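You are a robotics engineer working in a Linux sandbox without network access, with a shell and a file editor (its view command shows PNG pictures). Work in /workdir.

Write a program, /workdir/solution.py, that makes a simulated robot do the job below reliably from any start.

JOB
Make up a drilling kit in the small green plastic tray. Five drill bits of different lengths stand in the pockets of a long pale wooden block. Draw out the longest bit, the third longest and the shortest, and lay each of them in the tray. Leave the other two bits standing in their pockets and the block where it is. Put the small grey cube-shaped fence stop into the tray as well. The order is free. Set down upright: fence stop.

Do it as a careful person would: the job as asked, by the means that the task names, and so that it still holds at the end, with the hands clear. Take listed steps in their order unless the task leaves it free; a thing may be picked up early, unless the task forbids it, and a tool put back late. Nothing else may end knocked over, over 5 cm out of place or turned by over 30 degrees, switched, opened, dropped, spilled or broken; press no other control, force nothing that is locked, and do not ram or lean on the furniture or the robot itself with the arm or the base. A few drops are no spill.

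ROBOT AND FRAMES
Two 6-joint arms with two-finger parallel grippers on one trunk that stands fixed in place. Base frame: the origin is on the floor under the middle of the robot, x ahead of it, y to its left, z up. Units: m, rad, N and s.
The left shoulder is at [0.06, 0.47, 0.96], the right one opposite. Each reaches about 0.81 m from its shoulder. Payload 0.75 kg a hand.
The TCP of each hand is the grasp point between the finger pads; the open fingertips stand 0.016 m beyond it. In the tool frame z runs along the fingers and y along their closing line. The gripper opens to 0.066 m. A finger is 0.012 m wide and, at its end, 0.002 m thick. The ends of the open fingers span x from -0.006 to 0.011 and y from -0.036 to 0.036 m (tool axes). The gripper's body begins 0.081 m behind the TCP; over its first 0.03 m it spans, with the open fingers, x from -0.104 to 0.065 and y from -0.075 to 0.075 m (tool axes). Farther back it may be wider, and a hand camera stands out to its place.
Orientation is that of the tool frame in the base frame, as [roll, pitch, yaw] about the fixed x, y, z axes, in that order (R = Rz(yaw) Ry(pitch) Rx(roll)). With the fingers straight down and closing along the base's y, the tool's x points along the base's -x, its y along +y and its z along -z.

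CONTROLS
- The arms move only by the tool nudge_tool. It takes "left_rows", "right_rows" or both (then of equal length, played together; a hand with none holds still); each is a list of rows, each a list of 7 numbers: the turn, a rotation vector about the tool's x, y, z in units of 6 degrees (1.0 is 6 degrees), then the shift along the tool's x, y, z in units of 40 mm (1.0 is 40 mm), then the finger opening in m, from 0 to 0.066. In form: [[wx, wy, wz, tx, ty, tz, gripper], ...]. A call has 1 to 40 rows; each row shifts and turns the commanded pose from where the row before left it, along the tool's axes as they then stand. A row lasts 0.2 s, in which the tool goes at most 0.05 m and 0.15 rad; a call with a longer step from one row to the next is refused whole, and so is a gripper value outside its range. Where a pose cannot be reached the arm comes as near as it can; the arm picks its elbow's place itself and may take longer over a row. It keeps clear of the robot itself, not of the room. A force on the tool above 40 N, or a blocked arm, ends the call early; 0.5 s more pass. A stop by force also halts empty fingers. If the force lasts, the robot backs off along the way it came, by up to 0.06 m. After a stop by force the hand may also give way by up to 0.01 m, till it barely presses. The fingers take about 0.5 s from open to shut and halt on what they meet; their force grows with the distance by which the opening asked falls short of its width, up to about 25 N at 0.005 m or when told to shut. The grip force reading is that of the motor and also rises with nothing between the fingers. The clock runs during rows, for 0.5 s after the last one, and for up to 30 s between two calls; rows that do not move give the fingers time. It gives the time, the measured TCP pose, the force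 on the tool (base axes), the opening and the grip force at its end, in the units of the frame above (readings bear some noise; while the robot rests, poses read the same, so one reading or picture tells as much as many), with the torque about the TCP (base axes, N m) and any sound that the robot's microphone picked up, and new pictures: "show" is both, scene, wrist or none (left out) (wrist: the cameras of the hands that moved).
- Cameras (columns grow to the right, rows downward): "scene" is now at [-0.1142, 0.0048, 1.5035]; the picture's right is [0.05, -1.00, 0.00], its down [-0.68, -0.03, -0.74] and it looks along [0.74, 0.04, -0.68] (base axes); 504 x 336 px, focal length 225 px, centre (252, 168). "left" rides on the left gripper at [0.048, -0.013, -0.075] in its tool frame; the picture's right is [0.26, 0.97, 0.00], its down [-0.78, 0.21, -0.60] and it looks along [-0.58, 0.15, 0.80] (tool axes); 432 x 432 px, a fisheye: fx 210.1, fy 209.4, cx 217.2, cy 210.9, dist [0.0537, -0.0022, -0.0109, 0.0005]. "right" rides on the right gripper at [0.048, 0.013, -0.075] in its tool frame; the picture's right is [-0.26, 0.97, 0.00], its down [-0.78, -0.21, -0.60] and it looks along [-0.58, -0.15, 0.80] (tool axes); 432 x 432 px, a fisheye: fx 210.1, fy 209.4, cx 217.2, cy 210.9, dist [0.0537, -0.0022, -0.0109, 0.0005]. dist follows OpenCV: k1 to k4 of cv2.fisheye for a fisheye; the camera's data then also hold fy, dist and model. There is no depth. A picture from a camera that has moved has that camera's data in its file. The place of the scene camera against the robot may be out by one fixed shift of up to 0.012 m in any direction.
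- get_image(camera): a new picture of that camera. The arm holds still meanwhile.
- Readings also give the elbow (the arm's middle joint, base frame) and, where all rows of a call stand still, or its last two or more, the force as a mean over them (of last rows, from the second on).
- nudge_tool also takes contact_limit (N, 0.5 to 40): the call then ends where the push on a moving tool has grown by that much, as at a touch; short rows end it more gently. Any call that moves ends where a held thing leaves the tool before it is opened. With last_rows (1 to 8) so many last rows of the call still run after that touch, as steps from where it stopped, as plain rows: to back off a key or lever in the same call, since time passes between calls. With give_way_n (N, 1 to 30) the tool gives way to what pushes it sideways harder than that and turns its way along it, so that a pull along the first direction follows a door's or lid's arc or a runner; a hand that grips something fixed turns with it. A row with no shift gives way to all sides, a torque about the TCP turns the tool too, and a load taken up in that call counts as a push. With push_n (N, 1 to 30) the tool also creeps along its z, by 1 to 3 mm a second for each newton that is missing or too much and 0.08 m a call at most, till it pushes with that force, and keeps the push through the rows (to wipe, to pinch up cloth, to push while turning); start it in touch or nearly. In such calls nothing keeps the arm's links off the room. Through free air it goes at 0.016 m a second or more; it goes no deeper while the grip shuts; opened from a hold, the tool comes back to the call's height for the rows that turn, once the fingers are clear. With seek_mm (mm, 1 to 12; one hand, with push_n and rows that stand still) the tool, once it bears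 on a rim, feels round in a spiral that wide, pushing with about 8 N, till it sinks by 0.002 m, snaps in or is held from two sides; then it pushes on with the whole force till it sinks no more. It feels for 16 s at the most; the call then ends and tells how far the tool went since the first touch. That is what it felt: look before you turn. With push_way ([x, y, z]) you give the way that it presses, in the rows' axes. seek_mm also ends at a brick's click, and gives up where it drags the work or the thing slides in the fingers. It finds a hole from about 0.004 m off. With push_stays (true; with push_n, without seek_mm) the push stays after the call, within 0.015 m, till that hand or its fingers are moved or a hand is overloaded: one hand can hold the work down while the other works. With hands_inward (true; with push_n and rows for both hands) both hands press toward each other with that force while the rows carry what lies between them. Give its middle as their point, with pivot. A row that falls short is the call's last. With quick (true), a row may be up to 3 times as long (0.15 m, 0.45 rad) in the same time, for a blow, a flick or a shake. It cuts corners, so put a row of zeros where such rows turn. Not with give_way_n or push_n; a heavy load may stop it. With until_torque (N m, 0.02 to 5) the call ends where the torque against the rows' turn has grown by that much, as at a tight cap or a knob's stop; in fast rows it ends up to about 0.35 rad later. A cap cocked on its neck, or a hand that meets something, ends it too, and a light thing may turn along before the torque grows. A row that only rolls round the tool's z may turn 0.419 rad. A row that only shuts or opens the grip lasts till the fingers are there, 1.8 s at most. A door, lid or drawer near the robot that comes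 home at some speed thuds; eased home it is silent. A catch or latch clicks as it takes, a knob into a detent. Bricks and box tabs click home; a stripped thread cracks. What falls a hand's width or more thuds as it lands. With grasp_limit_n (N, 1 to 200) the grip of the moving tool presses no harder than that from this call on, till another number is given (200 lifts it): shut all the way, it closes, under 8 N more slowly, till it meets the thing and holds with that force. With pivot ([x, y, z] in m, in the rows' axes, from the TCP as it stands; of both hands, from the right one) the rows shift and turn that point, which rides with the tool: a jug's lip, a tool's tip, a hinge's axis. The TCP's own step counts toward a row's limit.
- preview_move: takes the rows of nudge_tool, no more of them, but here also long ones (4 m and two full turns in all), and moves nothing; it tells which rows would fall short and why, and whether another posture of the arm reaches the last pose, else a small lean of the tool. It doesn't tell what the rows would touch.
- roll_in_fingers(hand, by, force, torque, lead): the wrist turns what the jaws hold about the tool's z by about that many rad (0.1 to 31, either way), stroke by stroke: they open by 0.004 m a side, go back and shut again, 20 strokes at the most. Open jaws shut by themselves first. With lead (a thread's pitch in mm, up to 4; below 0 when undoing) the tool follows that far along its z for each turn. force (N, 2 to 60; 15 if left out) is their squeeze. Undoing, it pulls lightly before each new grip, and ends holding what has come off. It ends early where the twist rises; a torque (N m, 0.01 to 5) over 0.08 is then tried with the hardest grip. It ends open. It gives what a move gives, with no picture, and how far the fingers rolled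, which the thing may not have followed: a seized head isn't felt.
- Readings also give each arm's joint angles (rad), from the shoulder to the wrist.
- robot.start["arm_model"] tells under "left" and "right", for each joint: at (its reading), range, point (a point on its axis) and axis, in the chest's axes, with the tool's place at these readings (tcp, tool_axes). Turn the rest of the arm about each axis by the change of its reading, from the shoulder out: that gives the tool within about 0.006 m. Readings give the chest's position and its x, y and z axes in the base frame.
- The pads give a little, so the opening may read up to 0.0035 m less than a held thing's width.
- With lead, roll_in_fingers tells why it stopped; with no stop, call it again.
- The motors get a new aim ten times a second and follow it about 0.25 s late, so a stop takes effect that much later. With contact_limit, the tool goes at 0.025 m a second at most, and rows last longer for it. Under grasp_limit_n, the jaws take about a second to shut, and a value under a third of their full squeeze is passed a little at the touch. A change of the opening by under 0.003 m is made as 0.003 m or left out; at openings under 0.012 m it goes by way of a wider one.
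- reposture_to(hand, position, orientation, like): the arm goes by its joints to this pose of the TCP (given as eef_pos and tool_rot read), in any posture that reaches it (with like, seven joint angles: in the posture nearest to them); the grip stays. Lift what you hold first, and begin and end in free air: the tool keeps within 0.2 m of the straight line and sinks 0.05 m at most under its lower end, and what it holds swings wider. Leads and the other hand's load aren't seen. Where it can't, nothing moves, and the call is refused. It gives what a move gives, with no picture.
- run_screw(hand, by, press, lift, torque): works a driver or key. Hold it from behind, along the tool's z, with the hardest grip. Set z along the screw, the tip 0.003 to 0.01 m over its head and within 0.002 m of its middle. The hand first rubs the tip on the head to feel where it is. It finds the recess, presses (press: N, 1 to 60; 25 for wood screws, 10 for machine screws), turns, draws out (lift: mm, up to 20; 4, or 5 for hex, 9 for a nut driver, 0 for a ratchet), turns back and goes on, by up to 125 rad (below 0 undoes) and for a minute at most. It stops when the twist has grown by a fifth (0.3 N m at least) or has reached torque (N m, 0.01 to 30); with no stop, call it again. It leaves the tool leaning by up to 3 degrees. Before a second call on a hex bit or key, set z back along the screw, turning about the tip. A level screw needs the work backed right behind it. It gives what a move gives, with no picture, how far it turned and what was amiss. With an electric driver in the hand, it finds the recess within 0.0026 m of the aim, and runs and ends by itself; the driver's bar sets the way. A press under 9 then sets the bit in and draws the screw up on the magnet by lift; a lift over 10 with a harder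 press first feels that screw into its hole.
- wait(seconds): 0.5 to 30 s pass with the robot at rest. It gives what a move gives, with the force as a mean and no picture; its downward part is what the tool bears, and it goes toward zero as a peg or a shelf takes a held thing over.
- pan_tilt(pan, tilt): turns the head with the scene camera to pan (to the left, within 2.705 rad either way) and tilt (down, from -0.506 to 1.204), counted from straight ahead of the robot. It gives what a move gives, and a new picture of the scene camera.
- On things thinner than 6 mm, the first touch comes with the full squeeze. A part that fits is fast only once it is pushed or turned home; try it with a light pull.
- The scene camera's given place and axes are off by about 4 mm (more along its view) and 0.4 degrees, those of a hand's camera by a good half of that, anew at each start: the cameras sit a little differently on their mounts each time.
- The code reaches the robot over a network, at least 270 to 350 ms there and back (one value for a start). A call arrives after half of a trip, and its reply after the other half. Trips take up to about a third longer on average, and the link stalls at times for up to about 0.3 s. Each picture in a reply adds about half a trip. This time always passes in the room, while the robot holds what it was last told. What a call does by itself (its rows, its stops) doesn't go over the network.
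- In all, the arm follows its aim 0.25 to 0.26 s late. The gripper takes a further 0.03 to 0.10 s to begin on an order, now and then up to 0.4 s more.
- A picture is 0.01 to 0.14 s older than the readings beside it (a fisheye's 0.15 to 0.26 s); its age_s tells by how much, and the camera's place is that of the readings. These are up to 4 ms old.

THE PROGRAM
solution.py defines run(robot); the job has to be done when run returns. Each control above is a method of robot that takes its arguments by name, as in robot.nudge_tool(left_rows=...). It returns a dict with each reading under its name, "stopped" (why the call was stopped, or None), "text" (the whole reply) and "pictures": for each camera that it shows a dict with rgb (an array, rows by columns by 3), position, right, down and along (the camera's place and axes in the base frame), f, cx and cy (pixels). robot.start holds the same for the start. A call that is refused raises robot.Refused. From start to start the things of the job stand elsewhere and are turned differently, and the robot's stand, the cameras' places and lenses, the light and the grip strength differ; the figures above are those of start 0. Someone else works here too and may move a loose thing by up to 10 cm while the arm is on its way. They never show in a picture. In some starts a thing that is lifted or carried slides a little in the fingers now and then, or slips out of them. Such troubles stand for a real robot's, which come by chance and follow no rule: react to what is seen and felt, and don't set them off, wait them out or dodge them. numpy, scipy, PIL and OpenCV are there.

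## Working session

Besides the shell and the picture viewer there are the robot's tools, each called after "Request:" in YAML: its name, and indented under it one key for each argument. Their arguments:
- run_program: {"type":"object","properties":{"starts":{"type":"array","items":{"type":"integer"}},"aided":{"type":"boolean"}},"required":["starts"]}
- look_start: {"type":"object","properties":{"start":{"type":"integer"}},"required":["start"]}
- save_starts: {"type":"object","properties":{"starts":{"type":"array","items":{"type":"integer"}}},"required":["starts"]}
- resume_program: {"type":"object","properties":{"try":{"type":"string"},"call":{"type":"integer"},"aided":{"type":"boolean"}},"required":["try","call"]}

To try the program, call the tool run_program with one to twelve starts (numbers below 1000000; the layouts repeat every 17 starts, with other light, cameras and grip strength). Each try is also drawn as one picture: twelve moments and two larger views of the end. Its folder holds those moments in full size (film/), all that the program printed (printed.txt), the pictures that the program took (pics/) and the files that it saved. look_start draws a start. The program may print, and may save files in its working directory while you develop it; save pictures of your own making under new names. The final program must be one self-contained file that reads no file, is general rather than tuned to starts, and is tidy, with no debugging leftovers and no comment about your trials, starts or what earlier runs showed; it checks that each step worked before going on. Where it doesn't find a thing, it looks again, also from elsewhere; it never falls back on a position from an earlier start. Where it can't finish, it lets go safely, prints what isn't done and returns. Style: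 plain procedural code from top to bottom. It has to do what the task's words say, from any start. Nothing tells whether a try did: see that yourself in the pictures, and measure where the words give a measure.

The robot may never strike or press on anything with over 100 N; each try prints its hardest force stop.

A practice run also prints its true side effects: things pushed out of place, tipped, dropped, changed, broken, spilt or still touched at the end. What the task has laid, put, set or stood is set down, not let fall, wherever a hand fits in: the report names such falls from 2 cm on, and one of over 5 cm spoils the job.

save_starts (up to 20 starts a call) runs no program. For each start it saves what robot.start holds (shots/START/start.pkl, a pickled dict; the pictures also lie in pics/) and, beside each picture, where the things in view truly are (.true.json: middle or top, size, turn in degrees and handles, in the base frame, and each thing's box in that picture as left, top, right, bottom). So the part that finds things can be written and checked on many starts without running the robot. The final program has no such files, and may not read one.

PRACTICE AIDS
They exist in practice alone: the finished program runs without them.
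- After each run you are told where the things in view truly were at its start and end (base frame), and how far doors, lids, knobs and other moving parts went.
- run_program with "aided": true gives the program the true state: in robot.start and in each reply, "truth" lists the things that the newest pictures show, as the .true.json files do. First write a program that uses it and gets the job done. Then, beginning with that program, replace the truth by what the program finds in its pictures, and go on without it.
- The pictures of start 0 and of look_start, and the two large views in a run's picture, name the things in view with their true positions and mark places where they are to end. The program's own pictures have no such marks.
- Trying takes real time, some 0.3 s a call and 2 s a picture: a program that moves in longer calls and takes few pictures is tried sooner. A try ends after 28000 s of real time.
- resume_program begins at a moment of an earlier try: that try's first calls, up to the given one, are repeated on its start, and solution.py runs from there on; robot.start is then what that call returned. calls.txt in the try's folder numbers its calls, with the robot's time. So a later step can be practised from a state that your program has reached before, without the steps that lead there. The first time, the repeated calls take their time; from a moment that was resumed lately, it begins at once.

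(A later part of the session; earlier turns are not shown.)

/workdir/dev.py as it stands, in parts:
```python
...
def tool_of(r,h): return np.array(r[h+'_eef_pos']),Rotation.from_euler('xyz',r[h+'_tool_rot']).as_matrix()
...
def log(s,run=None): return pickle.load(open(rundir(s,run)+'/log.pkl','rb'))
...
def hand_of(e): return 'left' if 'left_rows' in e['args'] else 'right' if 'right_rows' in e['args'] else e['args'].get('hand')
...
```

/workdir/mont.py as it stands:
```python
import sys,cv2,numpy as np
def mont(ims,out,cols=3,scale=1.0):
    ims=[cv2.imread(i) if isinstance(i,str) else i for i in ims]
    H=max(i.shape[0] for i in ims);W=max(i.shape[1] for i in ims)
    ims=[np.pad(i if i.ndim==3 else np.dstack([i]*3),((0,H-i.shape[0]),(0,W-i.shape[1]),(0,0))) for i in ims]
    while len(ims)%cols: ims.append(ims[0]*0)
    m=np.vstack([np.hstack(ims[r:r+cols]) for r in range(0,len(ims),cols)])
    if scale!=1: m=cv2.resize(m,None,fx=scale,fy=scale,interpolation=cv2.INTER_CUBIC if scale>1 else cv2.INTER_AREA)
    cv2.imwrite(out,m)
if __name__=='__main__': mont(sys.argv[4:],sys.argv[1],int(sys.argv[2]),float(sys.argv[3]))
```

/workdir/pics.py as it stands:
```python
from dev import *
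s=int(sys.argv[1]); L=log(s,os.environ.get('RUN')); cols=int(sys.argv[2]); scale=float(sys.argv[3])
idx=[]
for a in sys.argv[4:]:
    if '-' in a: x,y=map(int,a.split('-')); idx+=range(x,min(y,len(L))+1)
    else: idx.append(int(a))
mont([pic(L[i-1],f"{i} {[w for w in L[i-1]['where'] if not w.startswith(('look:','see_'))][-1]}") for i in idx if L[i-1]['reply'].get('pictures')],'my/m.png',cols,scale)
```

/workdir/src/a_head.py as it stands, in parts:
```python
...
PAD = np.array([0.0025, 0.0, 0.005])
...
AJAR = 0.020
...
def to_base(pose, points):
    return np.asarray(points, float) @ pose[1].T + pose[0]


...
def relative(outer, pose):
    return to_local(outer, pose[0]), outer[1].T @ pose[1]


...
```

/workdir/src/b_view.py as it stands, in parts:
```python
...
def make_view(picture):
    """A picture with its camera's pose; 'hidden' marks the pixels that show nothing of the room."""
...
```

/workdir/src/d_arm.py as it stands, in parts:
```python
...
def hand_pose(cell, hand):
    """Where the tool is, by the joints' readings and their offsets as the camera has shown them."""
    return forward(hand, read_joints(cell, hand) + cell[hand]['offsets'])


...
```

```bash
cd /workdir && cat > t44.py <<'EOF'
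from dev import *
np.set_printoptions(precision=2)
for d in sorted(glob.glob('runs/008_start*')+glob.glob('runs/0[1-9]?_start*')):
    s=int(d.split('start')[1]); L=pickle.load(open(d+'/log.pkl','rb')); out=[]
    for i,e in enumerate(L):
        h=hand_of(e)
        if 'grasp' in str(e['where']) and e['cell'][h]['gap']==0:
            g=[x['reply'][h+'_finger_gap']*1000 for x in L[i:i+9] if x['cell'][h]['gap']==0]
            out.append(f"{g[0]:.1f}({min(g):.1f}-{max(g):.1f}) F{e['reply'][h+'_finger_force']:.0f}")
    print(s,*out,'open',L[8]['reply']['left_finger_gap']*1000)
EOF
python3 t44.py; grep -h -i "gap\|empty" runs/00[1-4]*/printed.txt | head -20
```

```text
119 40.7(40.7-40.7) F32 8.6(8.4-8.6) F32 4.6(4.4-4.6) F32 2.5(2.5-2.5) F32 open 65.9
120 40.7(38.4-40.9) F23 8.6(8.6-8.6) F23 4.6(4.6-4.6) F23 2.5(2.5-2.7) F23 open 65.9
121 49.3(49.3-49.3) F28 8.8(8.8-8.8) F28 4.6(4.6-4.6) F28 2.4(2.4-2.4) F28 open 66.10000000000001
122 40.5(39.1-40.5) F33 8.5(8.5-8.5) F33 4.4(4.4-4.4) F33 2.4(2.4-2.4) F32 open 66.0
123 40.8(40.8-40.8) F21 8.8(8.8-8.8) F21 4.7(4.5-4.7) F21 2.5(2.5-2.7) F21 open 66.0
124 open 66.0
125 49.3(49.3-49.3) F21 8.7(8.7-8.7) F21 4.7(4.7-4.7) F21 2.7(2.7-2.7) F21 open 66.0
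126 49.3(49.3-49.3) F20 8.6(8.6-8.6) F20 4.5(4.5-4.5) F20 2.6(2.6-2.6) F20 open 65.9
127 8.5(8.5-8.5) F33 4.1(4.1-4.1) F33 2.2(2.2-2.2) F33 open 65.9
128 49.2(49.2-49.2) F33 8.6(8.6-8.6) F33 4.6(4.6-4.6) F33 2.3(2.3-2.3) F33 open 65.9
129 40.6(38.5-40.9) F33 8.0(8.0-8.0) F33 4.6(4.6-4.6) F33 0.0(0.0-0.0) F31 2.4(2.4-2.4) F33 open 66.10000000000001
130 49.2(49.2-49.2) F33 8.5(8.5-8.5) F33 4.5(4.5-4.5) F33 2.4(2.4-2.4) F33 open 66.0
131 49.1(49.1-49.1) F28 8.6(8.6-8.6) F28 4.7(4.7-4.7) F28 2.6(2.6-2.6) F28 open 66.0
132 49.1(49.1-49.1) F32 8.2(8.2-8.6) F33 4.3(4.3-4.3) F33 2.3(2.3-2.3) F33 open 65.9
133 49.2(49.2-49.2) F33 8.7(8.4-8.7) F33 4.5(4.5-4.5) F33 2.4(2.4-2.4) F33 open 66.0
134 49.1(49.1-49.1) F28 8.5(8.5-8.5) F28 4.6(4.6-4.6) F28 2.5(2.5-2.5) F28 open 65.9
135 8.8(8.8-8.8) F23 4.7(4.7-4.7) F23 2.5(2.5-2.5) F23 open 66.0
136 41.7(41.4-41.7) F20 8.7(8.7-8.7) F20 4.6(4.6-4.6) F20 2.7(2.7-2.7) F20 open 66.0
137 40.6(40.6-40.6) F33 8.5(8.5-8.5) F33 4.5(4.5-4.5) F33 2.4(2.4-2.4) F33 open 65.9
139 40.8(40.8-40.8) F21 8.4(8.4-8.4) F21 4.7(4.7-4.7) F21 2.4(2.4-2.4) F21 open 66.0
140 8.5(8.5-8.5) F32 4.4(4.4-4.4) F32 2.4(2.4-2.4) F32 open 66.0
141 49.0(49.0-49.0) F31 8.4(8.0-8.4) F30 4.2(4.2-4.2) F31 2.7(2.7-2.7) F30 open 66.10000000000001
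144 40.9(40.9-40.9) F21 8.4(7.8-8.4) F21 2.2(2.0-2.2) F21 0.0(0.0-0.0) F19 0.6(0.6-0.6) F21 1.1(1.1-1.1) F21 open 66.10000000000001
146 40.6(40.6-40.6) F33 8.4(8.4-8.4) F33 4.6(4.6-4.6) F33 2.4(2.4-2.4) F33 open 66.0
park t 2.4 pos [ 0.2534 -0.5516  1.1172] err [ 3.4 -1.6 -2.8] [0.3718 0.7757 0.1543] F [9.2, -2.4, 7.3] gap 0.066 None
left_finger_gap: 0.066
right_finger_gap: 0.066
pan t 3.9 pos [ 0.2518 -0.5508  1.1168] err None None F [8.8, -3.1, 9.3] gap 0.066 None
left_finger_gap: 0.066
right_finger_gap: 0.066
park t 2.4 pos [ 0.2531 -0.5515  1.1175] err [ 3.1 -1.5 -2.5] [ 0.3732  0.8897 -0.0285] F [9.3, -2.4, 7.4] gap 0.066 None
pan t 3.9 pos [ 0.2523 -0.551   1.1173] err None None F [9.2, -2.5, 7.3] gap 0.066 None
pre t 6.6 pos [0.4945 0.1433 1.0188] err [ 0.5     1.3    -1.9107] [0.357  0.3235 0.1274] F [3.6, -1.1, 6.6] gap 0.066 None
zero t 7.8 pos [0.4938 0.1429 1.0178] err [-0.2     0.9    -2.9107] [0.2363 0.4439 0.0158] F [1.8, -1.4, 7.9] gap 0.066 None
zero t 9.0 pos [0.4937 0.143  1.0173] err [-0.3     1.     -3.4107] [0.3168 0.5253 0.0732] F [1.5, -0.7, 5.7] gap 0.066 None
left_finger_gap: 0.066
right_finger_gap: 0.066
fwd t 11.1 pos [0.5063 0.1302 0.9887] err [ -2.7      3.2    -10.7975] [0.8739 1.2638 0.1263] F [-14.0, 9.5, -0.6] gap 0.066 None
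fwd t 13.3 pos [0.5204 0.1175 0.9668] err [ -3.6      5.5    -11.4843] [0.8143 1.3225 0.161 ] F [-14.6, 10.2, -0.6] gap 0.066 None
side+ t 15.1 pos [0.5216 0.1164 0.9678] err [ -3.8142   2.9858 -10.4843] [0.7138 1.1001 0.0112] F [-15.0, 10.2, -2.8] gap 0.066 None
side+ t 16.5 pos [0.5231 0.1166 0.9691] err [-3.7284  1.7716 -9.1843] [0.5929 0.978  0.0108] F [-16.3, 9.4, -2.2] gap 0.066 None
side+ t 17.9 pos [0.5256 0.1179 0.9694] err [-2.6426  1.6574 -8.8843] [0.5929 0.978  0.0108] F [-16.1, 9.3, -3.8] gap 0.066 None
side+ t 19.4 pos [0.527  0.1191 0.9689] err [-2.6569  1.4431 -9.3843] [ 0.6223  0.9489 -0.0063] F [-16.7, 9.1, -2.4] gap 0.066 None
side- t 20.8 pos [0.5272 0.119  0.969 ] err [-1.0426  2.7574 -9.2843] [ 0.5416  0.8675 -0.0066] F [-3.2, 2.6, 2.3] gap 0.066 None
```

```bash
cd /workdir && python3 show.py 144 91 132 | cut -c1-200; python3 pics.py 144 4 1 92-99 102-104 128-131 148-150 173-175 180-182
```

```text
91 put_bit:1171>draw_bit>set_gap g20   
92 go:1133>move_to>travel g20  miss[ 1.  -1.1  3.6] 
93 draw_bit:1140>see_block>look g20  fit_block[584.7  55.8 860.4]-136,[ 0.5 -0.7] level_by[587.3  54.6 861.2]-135,[ 0.2 -0.2] (102, 0.97)
94 go:1133>move_to>travel g20  miss[ 0.5  0.9 -0.3] 
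95 draw_bit:1144>see_block>look g20  fit_block[586.3  55.2 861.5]-135,[ 0.6 -0.4] level_by[588.5  54.3 861.2]-135,[ 0.2 -0.2] (98, 1.0)
96 go:1133>move_to>travel g20  miss[0.7 1.8 0.3] 
97 go:1133>move_to>travel g20  miss[-0.2 -1.  -0.4] 
98 draw_bit:1144>see_block>look g20  fit_block[589.4  53.  861.5]-135,[-0.1  0.1] level_by[589.   53.3 861. ]-135,[-0.  0.] (104, 0.99)
99 draw_bit:1150>grasp>set_gap g2   
100 go:1133>move_to>travel g2  miss[ -2.6  -0.4 -15.8] 
101 go:1133>move_to>travel g2  miss[ 0.2 -0.5  0.4] 
102 go:1133>move_to>travel g2  miss[2.1 2.2 0.6] 
103 put_bit:1172>put_down>travel g2  miss[-3.4 -2.9 -1.6] 
104 put_bit:1172>put_down>look g2  fit_tray[ 464.6 -140.7  858. ]-46,[-0.1  1.6] level_by[ 463.2 -137.   860.5]-47,[-0.3  0.4] 
105 put_down:955>move_to>travel g2  miss[-0.2  1.7 -0.8] 
106 put_bit:1172>put_down>travel g2  miss[0.1 0.5 1.4] 
107 put_down:960>release>set_gap g14   
108 rise:747>move_to>travel g14  miss[ -1.2   1.1 -17.7] 
109 rise:747>move_to>travel g14  miss[1.  2.3 2.3] 
110 look_at:883>go_over>swing_to g14   
111 look_at:883>go_over>travel g14  miss[-1.   0.2 -0.5] 
112 find_tray:892>look_at>set_gap g66   
113 find_tray:892>look_at>look g66  fit_tray[ 461.4 -137.8  862.3]-48,[-0.   0.5] level_by[ 460.7 -136.2  861. ]-48,[-0.   0.1] lying[ 443.6 -111.2  868.9]135 mark 0.85 (250, 0.85)
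114 rise:747>move_to>travel g66  miss[ 1.4  0.9 -5.1] 
115 find_block:1075>go_over>swing_to g66   
116 find_block:1075>go_over>travel g66  miss[ 1.7  1.3 -1.9] 
117 put_bit:1163>find_block>set_gap g66   
118 put_bit:1163>find_block>look g66  fit_block[581.8  57.5 861.7]-137,[-0.3 -0.6] level_by[581.4  55.7 861.1]-136,[ 0.1 -0.1] (51, 1.0)
119 put_bit:1171>draw_bit>set_gap g20   
120 go:1133>move_to>travel g20  miss[-2.7 -1.8  6.9] 
121 go:1133>move_to>travel g20  miss[-1.5  1.5 -3.8] 
122 draw_bit:1140>see_block>look g20  fit_block[583.3  55.8 861.5]-136,[ 0.1 -0.9] level_by[585.8  54.9 861.3]-135,[ 0.2 -0.3] (92, 0.94)
123 go:1133>move_to>travel g20  miss[ 1.9  0.9 -2. ] 
124 go:1133>move_to>travel g20  miss[-0.4 -1.1 -3.6] 
125 go:1133>move_to>travel g20  miss[-0.7 -0.5 -5.2] 
126 go:1133>move_to>travel g20  miss[-0.1  0.8  0.4] 
127 draw_bit:1144>see_block>look g20  fit_block[585.8  54.7 860.9]-135,[ 0.6 -0.4] level_by[588.4  54.2 861.2]-135,[ 0.1 -0.2] (90, 0.99)
128 go:1133>move_to>travel g20  miss[1.  3.  9.5] 
129 go:1133>move_to>travel g20  miss[-0.5 -0.6 -0.3] 
130 draw_bit:1144>see_block>look g20  fit_block[588.   54.6 861.9]-135,[ 0.2 -0.2] level_by[588.8  54.2 861.1]-135,[ 0.1 -0.1] (77, 0.96)
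131 draw_bit:1150>grasp>set_gap g0   
132 draw_bit:1150>grasp>set_gap g20   
```

View /workdir/my/m.png

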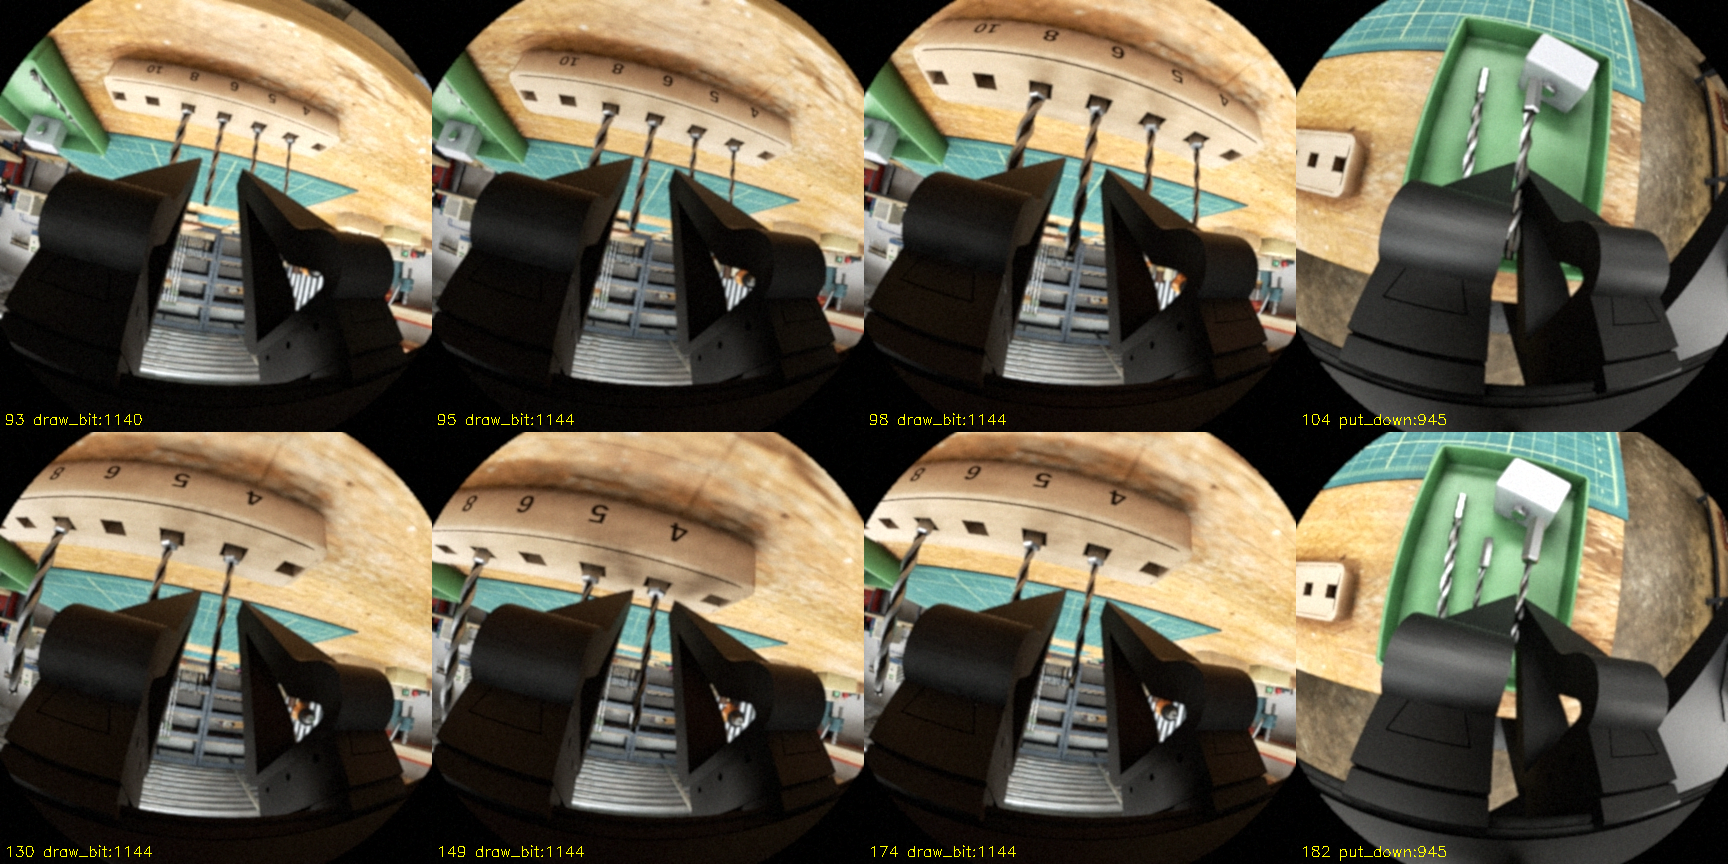

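```bash
cd /workdir && cat > t45.py <<'EOF'
from dev import *
np.set_printoptions(precision=1)
for d in sorted(glob.glob('runs/008_start*')+glob.glob('runs/0[1-9]?_start*')):
    s=int(d.split('start')[1]); L=pickle.load(open(d+'/log.pkl','rb')); out=[]; M=[]
    for i,e in enumerate(L):
        h=hand_of(e)
        if 'grasp' in str(e['where']) and 'draw_bit' in str(e['where']) and e['cell'][h]['gap']==0:
            c=dict(e['cell'],reply=L[i-1]['reply']); t=relative(c['block'],hand_pose(c,h)); pad=to_base(t,PAD)
            out.append(f"g{e['reply'][h+'_finger_gap']*1000:.1f} y{pad[1]*1000:.1f}"); M.append(c[h]['mount'][0]*1000)
            p=L[i-1]['reply']['pictures'][h]; giv=relative(tool_of(L[i-1]['reply'],h),make_view(p)['pose'])
    if M: 
        opens=[e['cell']['left']['mount'][0]*1000 for e in L if 'draw_bit' in str(e['where']) and 'set_gap' in e['where'][-1] and e['cell']['left']['gap']==AJAR and 'grasp' not in str(e['where'])]
        print(s,*out,'| mount',np.mean(M,0),'open',np.mean(opens,0),'given',giv[0]*1000,'f',round(p['f'],1))
EOF
python3 t45.py
```

```text
119 g8.6 y-0.1 g4.6 y-0.9 g2.5 y-0.2 | mount [ 48.6 -12.7 -76.8] open [ 48.8 -13.1 -77.6] given [ 47.  -12.1 -74.8] f 210.1
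120 g8.6 y0.9 g4.6 y0.2 g2.5 y0.1 | mount [ 46.3 -12.5 -77. ] open [ 46.5 -12.6 -77.2] given [ 47.8 -13.9 -75.4] f 210.1
121 g8.8 y-1.0 g4.6 y-0.7 g2.4 y0.6 | mount [ 46.1 -11.9 -73.7] open [ 46.7 -12.4 -75.3] given [ 48.2 -12.5 -76.1] f 210.1
122 g8.5 y-2.1 g4.4 y-0.4 g2.4 y1.4 | mount [ 46.5 -11.2 -76.2] open [ 46.2 -11.3 -75.2] given [ 47.1 -12.8 -74.7] f 210.1
123 g8.8 y-1.4 g4.7 y-0.1 g2.5 y0.3 | mount [ 48.1 -12.5 -73.8] open [ 48.5 -12.8 -74.7] given [ 48.  -11.8 -75.6] f 210.1
125 g8.7 y-1.6 g4.7 y0.3 g2.7 y-0.6 | mount [ 45.6 -14.2 -73.3] open [ 45.6 -14.2 -72.7] given [ 47.9 -12.5 -75.8] f 210.1
126 g8.6 y-0.7 g4.5 y0.6 g2.6 y-0.6 | mount [ 47.9 -12.1 -75.3] open [ 48.4 -12.4 -76.3] given [ 46.7 -13.3 -75. ] f 210.1
127 g8.5 y-1.4 g4.1 y1.1 g2.2 y-0.8 | mount [ 44.9 -10.1 -73.2] open [ 45.  -10.4 -73.7] given [ 46.9 -12.5 -74.8] f 210.1
128 g8.6 y1.0 g4.6 y0.1 g2.3 y0.1 | mount [ 49.7 -13.4 -73. ] open [ 49.8 -13.5 -73. ] given [ 48.1 -12.7 -75.8] f 210.1
129 g8.0 y0.6 g4.6 y-0.9 g0.0 y1.3 g2.4 y-0.3 | mount [ 50.3 -12.  -76.3] open [ 51.  -12.6 -78.4] given [ 47.4 -13.5 -75.2] f 210.1
130 g8.5 y0.6 g4.5 y0.0 g2.4 y0.7 | mount [ 45.  -10.3 -73.5] open [ 45.3 -10.5 -74.3] given [ 48.3 -12.2 -75.7] f 210.1
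131 g8.6 y0.0 g4.7 y-0.1 g2.6 y-0.9 | mount [ 50.1 -12.6 -73.9] open [ 50.3 -12.8 -74.5] given [ 48.2 -12.9 -76. ] f 210.1
132 g8.2 y-0.3 g4.3 y0.6 g2.3 y0.4 | mount [ 48.8  -9.9 -74.9] open [ 49.2 -10.3 -76.2] given [ 47.3 -11.8 -75.4] f 210.1
133 g8.7 y0.5 g4.5 y-1.6 g2.4 y-0.2 | mount [ 49.6 -12.8 -74.1] open [ 49.8 -13.2 -74.6] given [ 46.8 -13.2 -74.8] f 210.1
134 g8.5 y1.1 g4.6 y0.6 g2.5 y-0.4 | mount [ 47.6 -14.  -73.6] open [ 47.3 -14.2 -73. ] given [ 47.9 -12.1 -76. ] f 210.1
135 g8.8 y-0.5 g4.7 y1.8 g2.5 y-0.2 | mount [ 49.  -10.8 -72.5] open [ 48.6 -10.8 -71.9] given [ 47.5 -13.3 -75.2] f 210.1
136 g8.7 y-1.3 g4.6 y-0.3 g2.7 y1.2 | mount [ 47.7 -13.5 -78.1] open [ 48.2 -14.  -79.4] given [ 47.7 -11.7 -75.7] f 210.1
137 g8.5 y-0.0 g4.5 y0.9 g2.4 y1.2 | mount [ 45.1  -8.7 -72.8] open [ 44.5  -8.7 -71.3] given [ 47.3 -12.3 -75.6] f 210.1
139 g8.4 y-0.4 g4.7 y-1.1 g2.4 y0.5 | mount [ 47.9 -12.2 -75.4] open [ 48.8 -12.7 -77.7] given [ 47.2 -11.6 -74.7] f 210.1
140 g8.5 y-1.5 g4.4 y1.0 g2.4 y0.9 | mount [ 47.8 -11.9 -75.4] open [ 47.7 -12.1 -75.4] given [ 47.1 -13.5 -75. ] f 210.1
141 g8.4 y0.1 g4.2 y-0.1 g2.7 y-0.4 | mount [ 48.1 -14.8 -77.2] open [ 48.9 -15.3 -79.3] given [ 47.3 -11.5 -75.5] f 210.1
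144 g8.4 y0.2 g2.2 y-0.2 g0.0 y0.7 g0.6 y-1.6 g1.1 y0.6 | mount [ 46.5 -12.5 -74.3] open [ 47.5 -13.  -76.8] given [ 48.2 -12.3 -76.1] f 210.1
146 g8.4 y-0.1 g4.6 y1.0 g2.4 y1.0 | mount [ 48.8 -11.1 -73.8] open [ 48.9 -11.4 -74.2] given [ 46.6 -12.6 -74.7] f 210.1
```

```bash
cd /workdir && cat build.sh && wc -l src/*.py && cat src/a_head.py src/b_view.py
```

```text
#!/bin/sh
cd /workdir
if [ "$1" = final ]; then cat src/[a-y]_*.py > solution.py; else cat src/[a-z]_*.py > solution.py; fi
python3 -m py_compile solution.py && wc -l solution.py
  126 src/a_head.py
  204 src/b_view.py
  257 src/c_find.py
  254 src/d_arm.py
  388 src/e_task.py
   50 src/z_dev.py
 1279 total
"""Make up a drilling kit: three drill bits and the fence stop go into the green tray.

The scene camera finds the things roughly. A hand camera then fits a model of each thing to
its picture, which places the thing relative to the fingers whatever the joints' error is.
A pose is a pair (position, rotation matrix) in the base frame. Lengths are in metres.
"""
import itertools

import cv2
import numpy as np
from scipy import ndimage
from scipy.spatial.transform import Rotation

DEG = np.pi / 180
UP = np.array([0.0, 0.0, 1.0])
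ORIGIN = np.zeros(3), np.eye(3)

# The things of the job. Each has its origin in the middle of its underside, x along its length.
BENCH_Z = 0.861
TRAY_SIZE = np.array([0.200, 0.140, 0.030])
TRAY_INSIDE = np.array([0.188, 0.128])
TRAY_FLOOR = 0.004
TRAY_SEAM = 0.0074
BLOCK_SIZE = np.array([0.200, 0.050, 0.024])
POCKETS_X = 0.030 * np.arange(-3, 4)
POCKET_WIDTH = 0.012
POCKET_FLOOR = 0.004
BITS_TOP = 0.125
STOP_SIZE = np.array([0.050, 0.034, 0.042])
KNOB_LENGTH = 0.008
KNOB_HEIGHT = 0.026

# Where the kit is meant to go in the tray, whose x points away from the robot.
STOP_PLACE = (0.056, -0.026)
BIT_PLACES = ((-0.012, 0.036), (-0.030, 0.008), (-0.038, -0.022))
OVER_RIM = 0.055
DROOP = 6 * DEG

# One finger in the tool frame, y counted from its pad: the tapering end and the thick root.
FINGER_END = np.array([[8.2, 0.2, 16.4], [7.5, 2.1, 17.7], [-1.5, 0.3, 16.1], [-1.5, 2.2, 16.5],
                       [17.4, 5.4, -32], [18, 22.4, -32], [-18, 4.7, -32], [-18, 22.4, -32]]) / 1000
FINGER_ROOT = np.array([[x, y, z] for x, z in [(17, -32), (23, -40), (26, -49), (19, -58), (19, -72),
                                               (-19, -72), (-18, -32)] for y in (5, 29)]) / 1000
PAD = np.array([0.0025, 0.0, 0.005])
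OPEN = 0.066
AJAR = 0.020


class Trouble(Exception):
    """A step did not work out."""


# ---------------------------------------------------------------- geometry

def unit(v):
    return v / np.linalg.norm(v, axis=-1, keepdims=True)


def turn(rotvec):
    return Rotation.from_rotvec(rotvec).as_matrix()


def about_z(angle):
    c, s = np.cos(angle), np.sin(angle)
    return np.array([[c, -s, 0], [s, c, 0], [0, 0, 1]])


def about_y(angle):
    c, s = np.cos(angle), np.sin(angle)
    return np.array([[c, 0, s], [0, 1, 0], [-s, 0, c]])


def turn_between(a, b):
    """The rotation vector, in base axes, that takes orientation a to b."""
    return Rotation.from_matrix(b @ a.T).as_rotvec()


def wrap(angle):
    return (angle + np.pi) % (2 * np.pi) - np.pi


def bearing(v):
    return np.arctan2(v[1], v[0])


def to_base(pose, points):
    return np.asarray(points, float) @ pose[1].T + pose[0]


def to_local(pose, points):
    return (np.asarray(points, float) - pose[0]) @ pose[1]


def chain(outer, inner):
    return to_base(outer, inner[0]), outer[1] @ inner[1]


def relative(outer, pose):
    return to_local(outer, pose[0]), outer[1].T @ pose[1]


def tool_for(thing, held):
    """The tool's pose that brings a thing, held at a pose in the tool frame, to a pose in the room."""
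    axes = thing[1] @ held[1].T
    return thing[0] - axes @ held[0], axes


def shifted(pose, by):
    return pose[0] + by, pose[1]


def standing(x, y, yaw):
    return np.array([x, y, BENCH_Z]), about_z(yaw)


def box_corners(size):
    return np.array(list(itertools.product((-0.5, 0.5), (-0.5, 0.5), (0, 1)))) * size


def grid(*axes):
    return np.stack(np.meshgrid(*axes, indexing='ij'), -1).reshape(-1, len(axes))


def span(reach, step):
    return step * np.arange(-round(reach / step), round(reach / step) + 1)


# ---------------------------------------------------------------- pictures

def make_view(picture):
    """A picture with its camera's pose; 'hidden' marks the pixels that show nothing of the room."""
    u, _, vt = np.linalg.svd(np.array([picture['right'], picture['down'], picture['along']], float).T)
    rgb = np.asarray(picture['rgb'], np.float32)
    view = {'rgb': rgb, 'pose': (np.array(picture['position'], float), u @ vt),
            'focal': np.array([picture['f'], picture.get('fy', picture['f'])]),
            'centre': np.array([picture['cx'], picture['cy']]) - 0.5,
            'dist': picture['dist'] if picture.get('model') == 'fisheye' else None,
            'hidden': np.zeros(rgb.shape[:2], np.float32)}
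    if view['dist'] is not None:
        rows, columns = np.indices(rgb.shape[:2])
        view['hidden'][np.hypot(columns - view['centre'][0], rows - view['centre'][1]) > 1.04 * picture['f']] = 1
    return view


def project(view, points):
    local = to_local(view['pose'], points)
    xy, z = local[..., :2], local[..., 2:]
    if view['dist'] is None:
        return view['centre'] + view['focal'] * xy / np.maximum(z, 1e-6)
    radius = np.linalg.norm(xy, axis=-1, keepdims=True) + 1e-12
    angle = np.minimum(np.arctan2(radius, z), 1.6)
    bend = np.polyval([*view['dist'][::-1], 1], angle ** 2)
    return view['centre'] + view['focal'] * xy * angle * bend / radius


def sample(image, pixels, outside=0.0):
    return ndimage.map_coordinates(image, [pixels[..., 1], pixels[..., 0]], order=1, cval=outside)


def is_seen(view, pixels):
    return sample(view['hidden'], pixels, 1.0) < 0.01


def blur(image, sigma):
    return cv2.GaussianBlur(image, (0, 0), sigma)


def disc(width):
    return cv2.getStructuringElement(cv2.MORPH_ELLIPSE, (int(width) | 1, int(width) | 1))


def outline(corners, eye, step, trim=0.1):
    """Points and tangents round the silhouette of a convex body, the body to the tangents' right."""
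    rays = corners - eye
    ahead = unit(unit(rays).mean(0))
    across = unit(np.cross(ahead, [0.3, 0.5, 0.8]))
    flat = rays @ np.array([across, np.cross(ahead, across)]).T / np.maximum(rays @ ahead, 1e-4)[:, None]
    ring = corners[cv2.convexHull((flat * 1000).astype(np.float32), returnPoints=False)[:, 0]]
    points, tangents = [], []
    for a, b in zip(ring, np.roll(ring, -1, 0)):
        for share in np.linspace(trim, 1 - trim, max(2, int(np.linalg.norm(b - a) / step))):
            points.append(a + share * (b - a))
            tangents.append(unit(b - a))
    return np.array(points), np.array(tangents)


def silhouette(view, corners, grow=0):
    """The mask of a convex body, given by its corners in the base frame."""
    mask = np.zeros(view['hidden'].shape, np.uint8)
    ring = project(view, outline(corners, view['pose'][0], 0.004, 0.0)[0])
    cv2.fillPoly(mask, [np.round(ring).astype(np.int32)], 1)
    return (cv2.dilate(mask, disc(2 * grow)) if grow else mask).astype(np.float32)


def hide(view, corners, grow=4):
    """The same view with a convex body masked out."""
    return dict(view, hidden=np.maximum(view['hidden'], silhouette(view, corners, grow)))


def greenness(view):
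    """High on the tray's walls, less so on its floor, near zero on the mat and low on wood."""
    r, g, b = cv2.split(blur(view['rgb'], 0.7))
    return np.clip(3.5 * (g - np.maximum(r, b)) / (g + 30), -0.5, 1.2)


def greyness(view):
    """High on bare light metal, low on the mat, on wood and in the tray."""
    r, g, b = cv2.split(blur(view['rgb'], 0.7))
    return np.clip((2 * (b - g) - np.maximum(g - r, 2 * (r - g))) / 60, -1.2, 0.3)


def darkness(view):
    return -blur(view['rgb'], 0.6).mean(2) / 100


def lightness(view):
    return np.log(blur(view['rgb'], 0.7).mean(2) + 10)


def thin_darkness(view, width):
    """By what share each pixel is darker than its surroundings, for marks under so many pixels wide."""
    grey = blur(view['rgb'], 0.6).mean(2)
    return 1 - (grey + 10) / (cv2.morphologyEx(grey, cv2.MORPH_CLOSE, disc(width)) + 10)


# ---------------------------------------------------------------- fitting a model to a picture

def cross_sections(view, image, points, tangents, offsets):
    """The image's values across a model's lines, at offsets in pixels to each line's right."""
    pixels = project(view, points)
    along = unit(project(view, points + 1e-4 * tangents) - pixels)
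    normals = np.stack([-along[:, 1], along[:, 0]], 1)
    spots = pixels[:, None] + offsets[:, None] * normals[:, None]
    values = np.mean([sample(image, spots + s * along[:, None]) for s in (-1.5, 0, 1.5)], 0)
    return pixels, normals, values, is_seen(view, spots)


def best_match(pixels, normals, response, offsets, least):
    """Where each cross section responds most, with a weight that is 0 where it responds too little."""
    rows = np.arange(len(response))
    best = np.argmax(response * (1 - 0.4 * (offsets / offsets.max()) ** 2), 1)
    around = np.clip(best[:, None] + np.arange(-3, 4), 0, len(offsets) - 1)
    peak = response[rows, best]
    share = np.maximum(response[rows[:, None], around] - 0.6 * peak[:, None], 1e-9)
    offset = (share * offsets[around]).sum(1) / share.sum(1)
    return pixels + offset[:, None] * normals, normals, np.clip(peak / least - 1, 0, 1)


def match_edges(view, image, points, tangents, reach, least):
    """Find, near a model's edges, the steps up of the image toward the body."""
    offsets = span(reach + 4, 0.5)
    pixels, normals, values, seen = cross_sections(view, image, points, tangents, offsets)
    step = ndimage.gaussian_filter1d(values, 2.4, axis=1, order=1) * 6
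    step *= ndimage.minimum_filter1d(seen, 9, axis=1)
    return best_match(pixels, normals, step[:, 8:-8], offsets[8:-8], least)


def refine(view, pose, match, reaches, slack):
    """Move a pose till a model lies on what `match` finds, in ever narrower searches.

    match(pose, reach) gives model points, their pixels as found, the normals and the weights.
    slack is how far the pose may be off: three lengths and three angles, in base axes.
    Returns the pose and, for each model point in view, whether it came to lie on its match.
    """
    start, slack, change = pose, np.asarray(slack, float), np.zeros(6)

    def moved(by):
        return start[0] + by[:3], turn(by[3:]) @ start[1]

    def misfit(by):
        return ((project(view, to_base(moved(by), points)) - found) * normals).sum(1)

    for reach in reaches:
        points, found, normals, weights = match(moved(change), reach)
        for softness in (reach, reach / 2, max(0.7, reach / 4)):
            error = misfit(change)
            slope = np.stack([(misfit(change + d) - error) / 1e-5 for d in np.eye(6) * 1e-5], 1)
            trust = 0.5 * weights / (1 + (error / softness) ** 2) ** 2
            change = change - np.linalg.solve(slope.T * trust @ slope + np.diag(slack ** -2.0),
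                                              slope.T @ (trust * error) + change / slack ** 2)
    in_view = is_seen(view, project(view, to_base(moved(change), points)))
    return moved(change), ((weights > 0.2) & (np.abs(misfit(change)) < 1.3))[in_view]


def fit_contours(view, contours, pose, reaches, slack):
    """Fit a body to steps in images. Each of contours is an image, the least step in it that counts
    and a function that gives points and tangents of the body as seen from a point."""
    def match(pose, reach):
        parts = []
        for image, least, contour in contours:
            points, tangents = contour(to_local(pose, view['pose'][0]))
            parts.append((points, *match_edges(view, image, to_base(pose, points), tangents @ pose[1].T, reach, least)))
        return map(np.concatenate, zip(*parts))

    return refine(view, pose, match, reaches, slack)


def best_placing(view, pose, score, shifts, yaws):
    """The best of a grid of shifts (own axes) and turns; score takes a function from model points to pixels."""
    best = (-np.inf, pose)
    for yaw in yaws:
        axes = pose[1] @ about_z(yaw)
        origins = to_base(pose, shifts)
        marks = score(lambda points: project(view, origins[:, None] + points @ axes.T))
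        if marks.max() > best[0]:
            best = (marks.max(), (origins[marks.argmax()], axes))
    return best


# ---------------------------------------------------------------- the fingers in their camera

def finger_bodies(shape, gap):
    return [(shape + [0, gap / 2, 0]) * [1, side, 1] for side in (-1, 1)]


def fit_fingers(view, tool, gap):
    """The camera's pose in the tool frame, as the fingers in its picture show it; None if they don't show well."""
    image = np.clip(darkness(view), -1.1, 0)

    def match(pose, reach):
        eye = to_local(pose, view['pose'][0])
        points, tangents = map(np.vstack, zip(*[outline(body, eye, 0.0015, 0.03)
                                                for body in finger_bodies(FINGER_END, gap)]))
        end = points[:, 2] > -0.02
        points, tangents = points[end], tangents[end]
        return (points, *match_edges(view, image, to_base(pose, points), tangents @ pose[1].T, reach, 0.1))

    pose, good = refine(view, tool, match, (14, 9, 5, 3, 2), [0.003] * 3 + [0.3 * DEG] * 3)
    return relative(pose, view['pose']) if good.mean() > 0.8 else None
```

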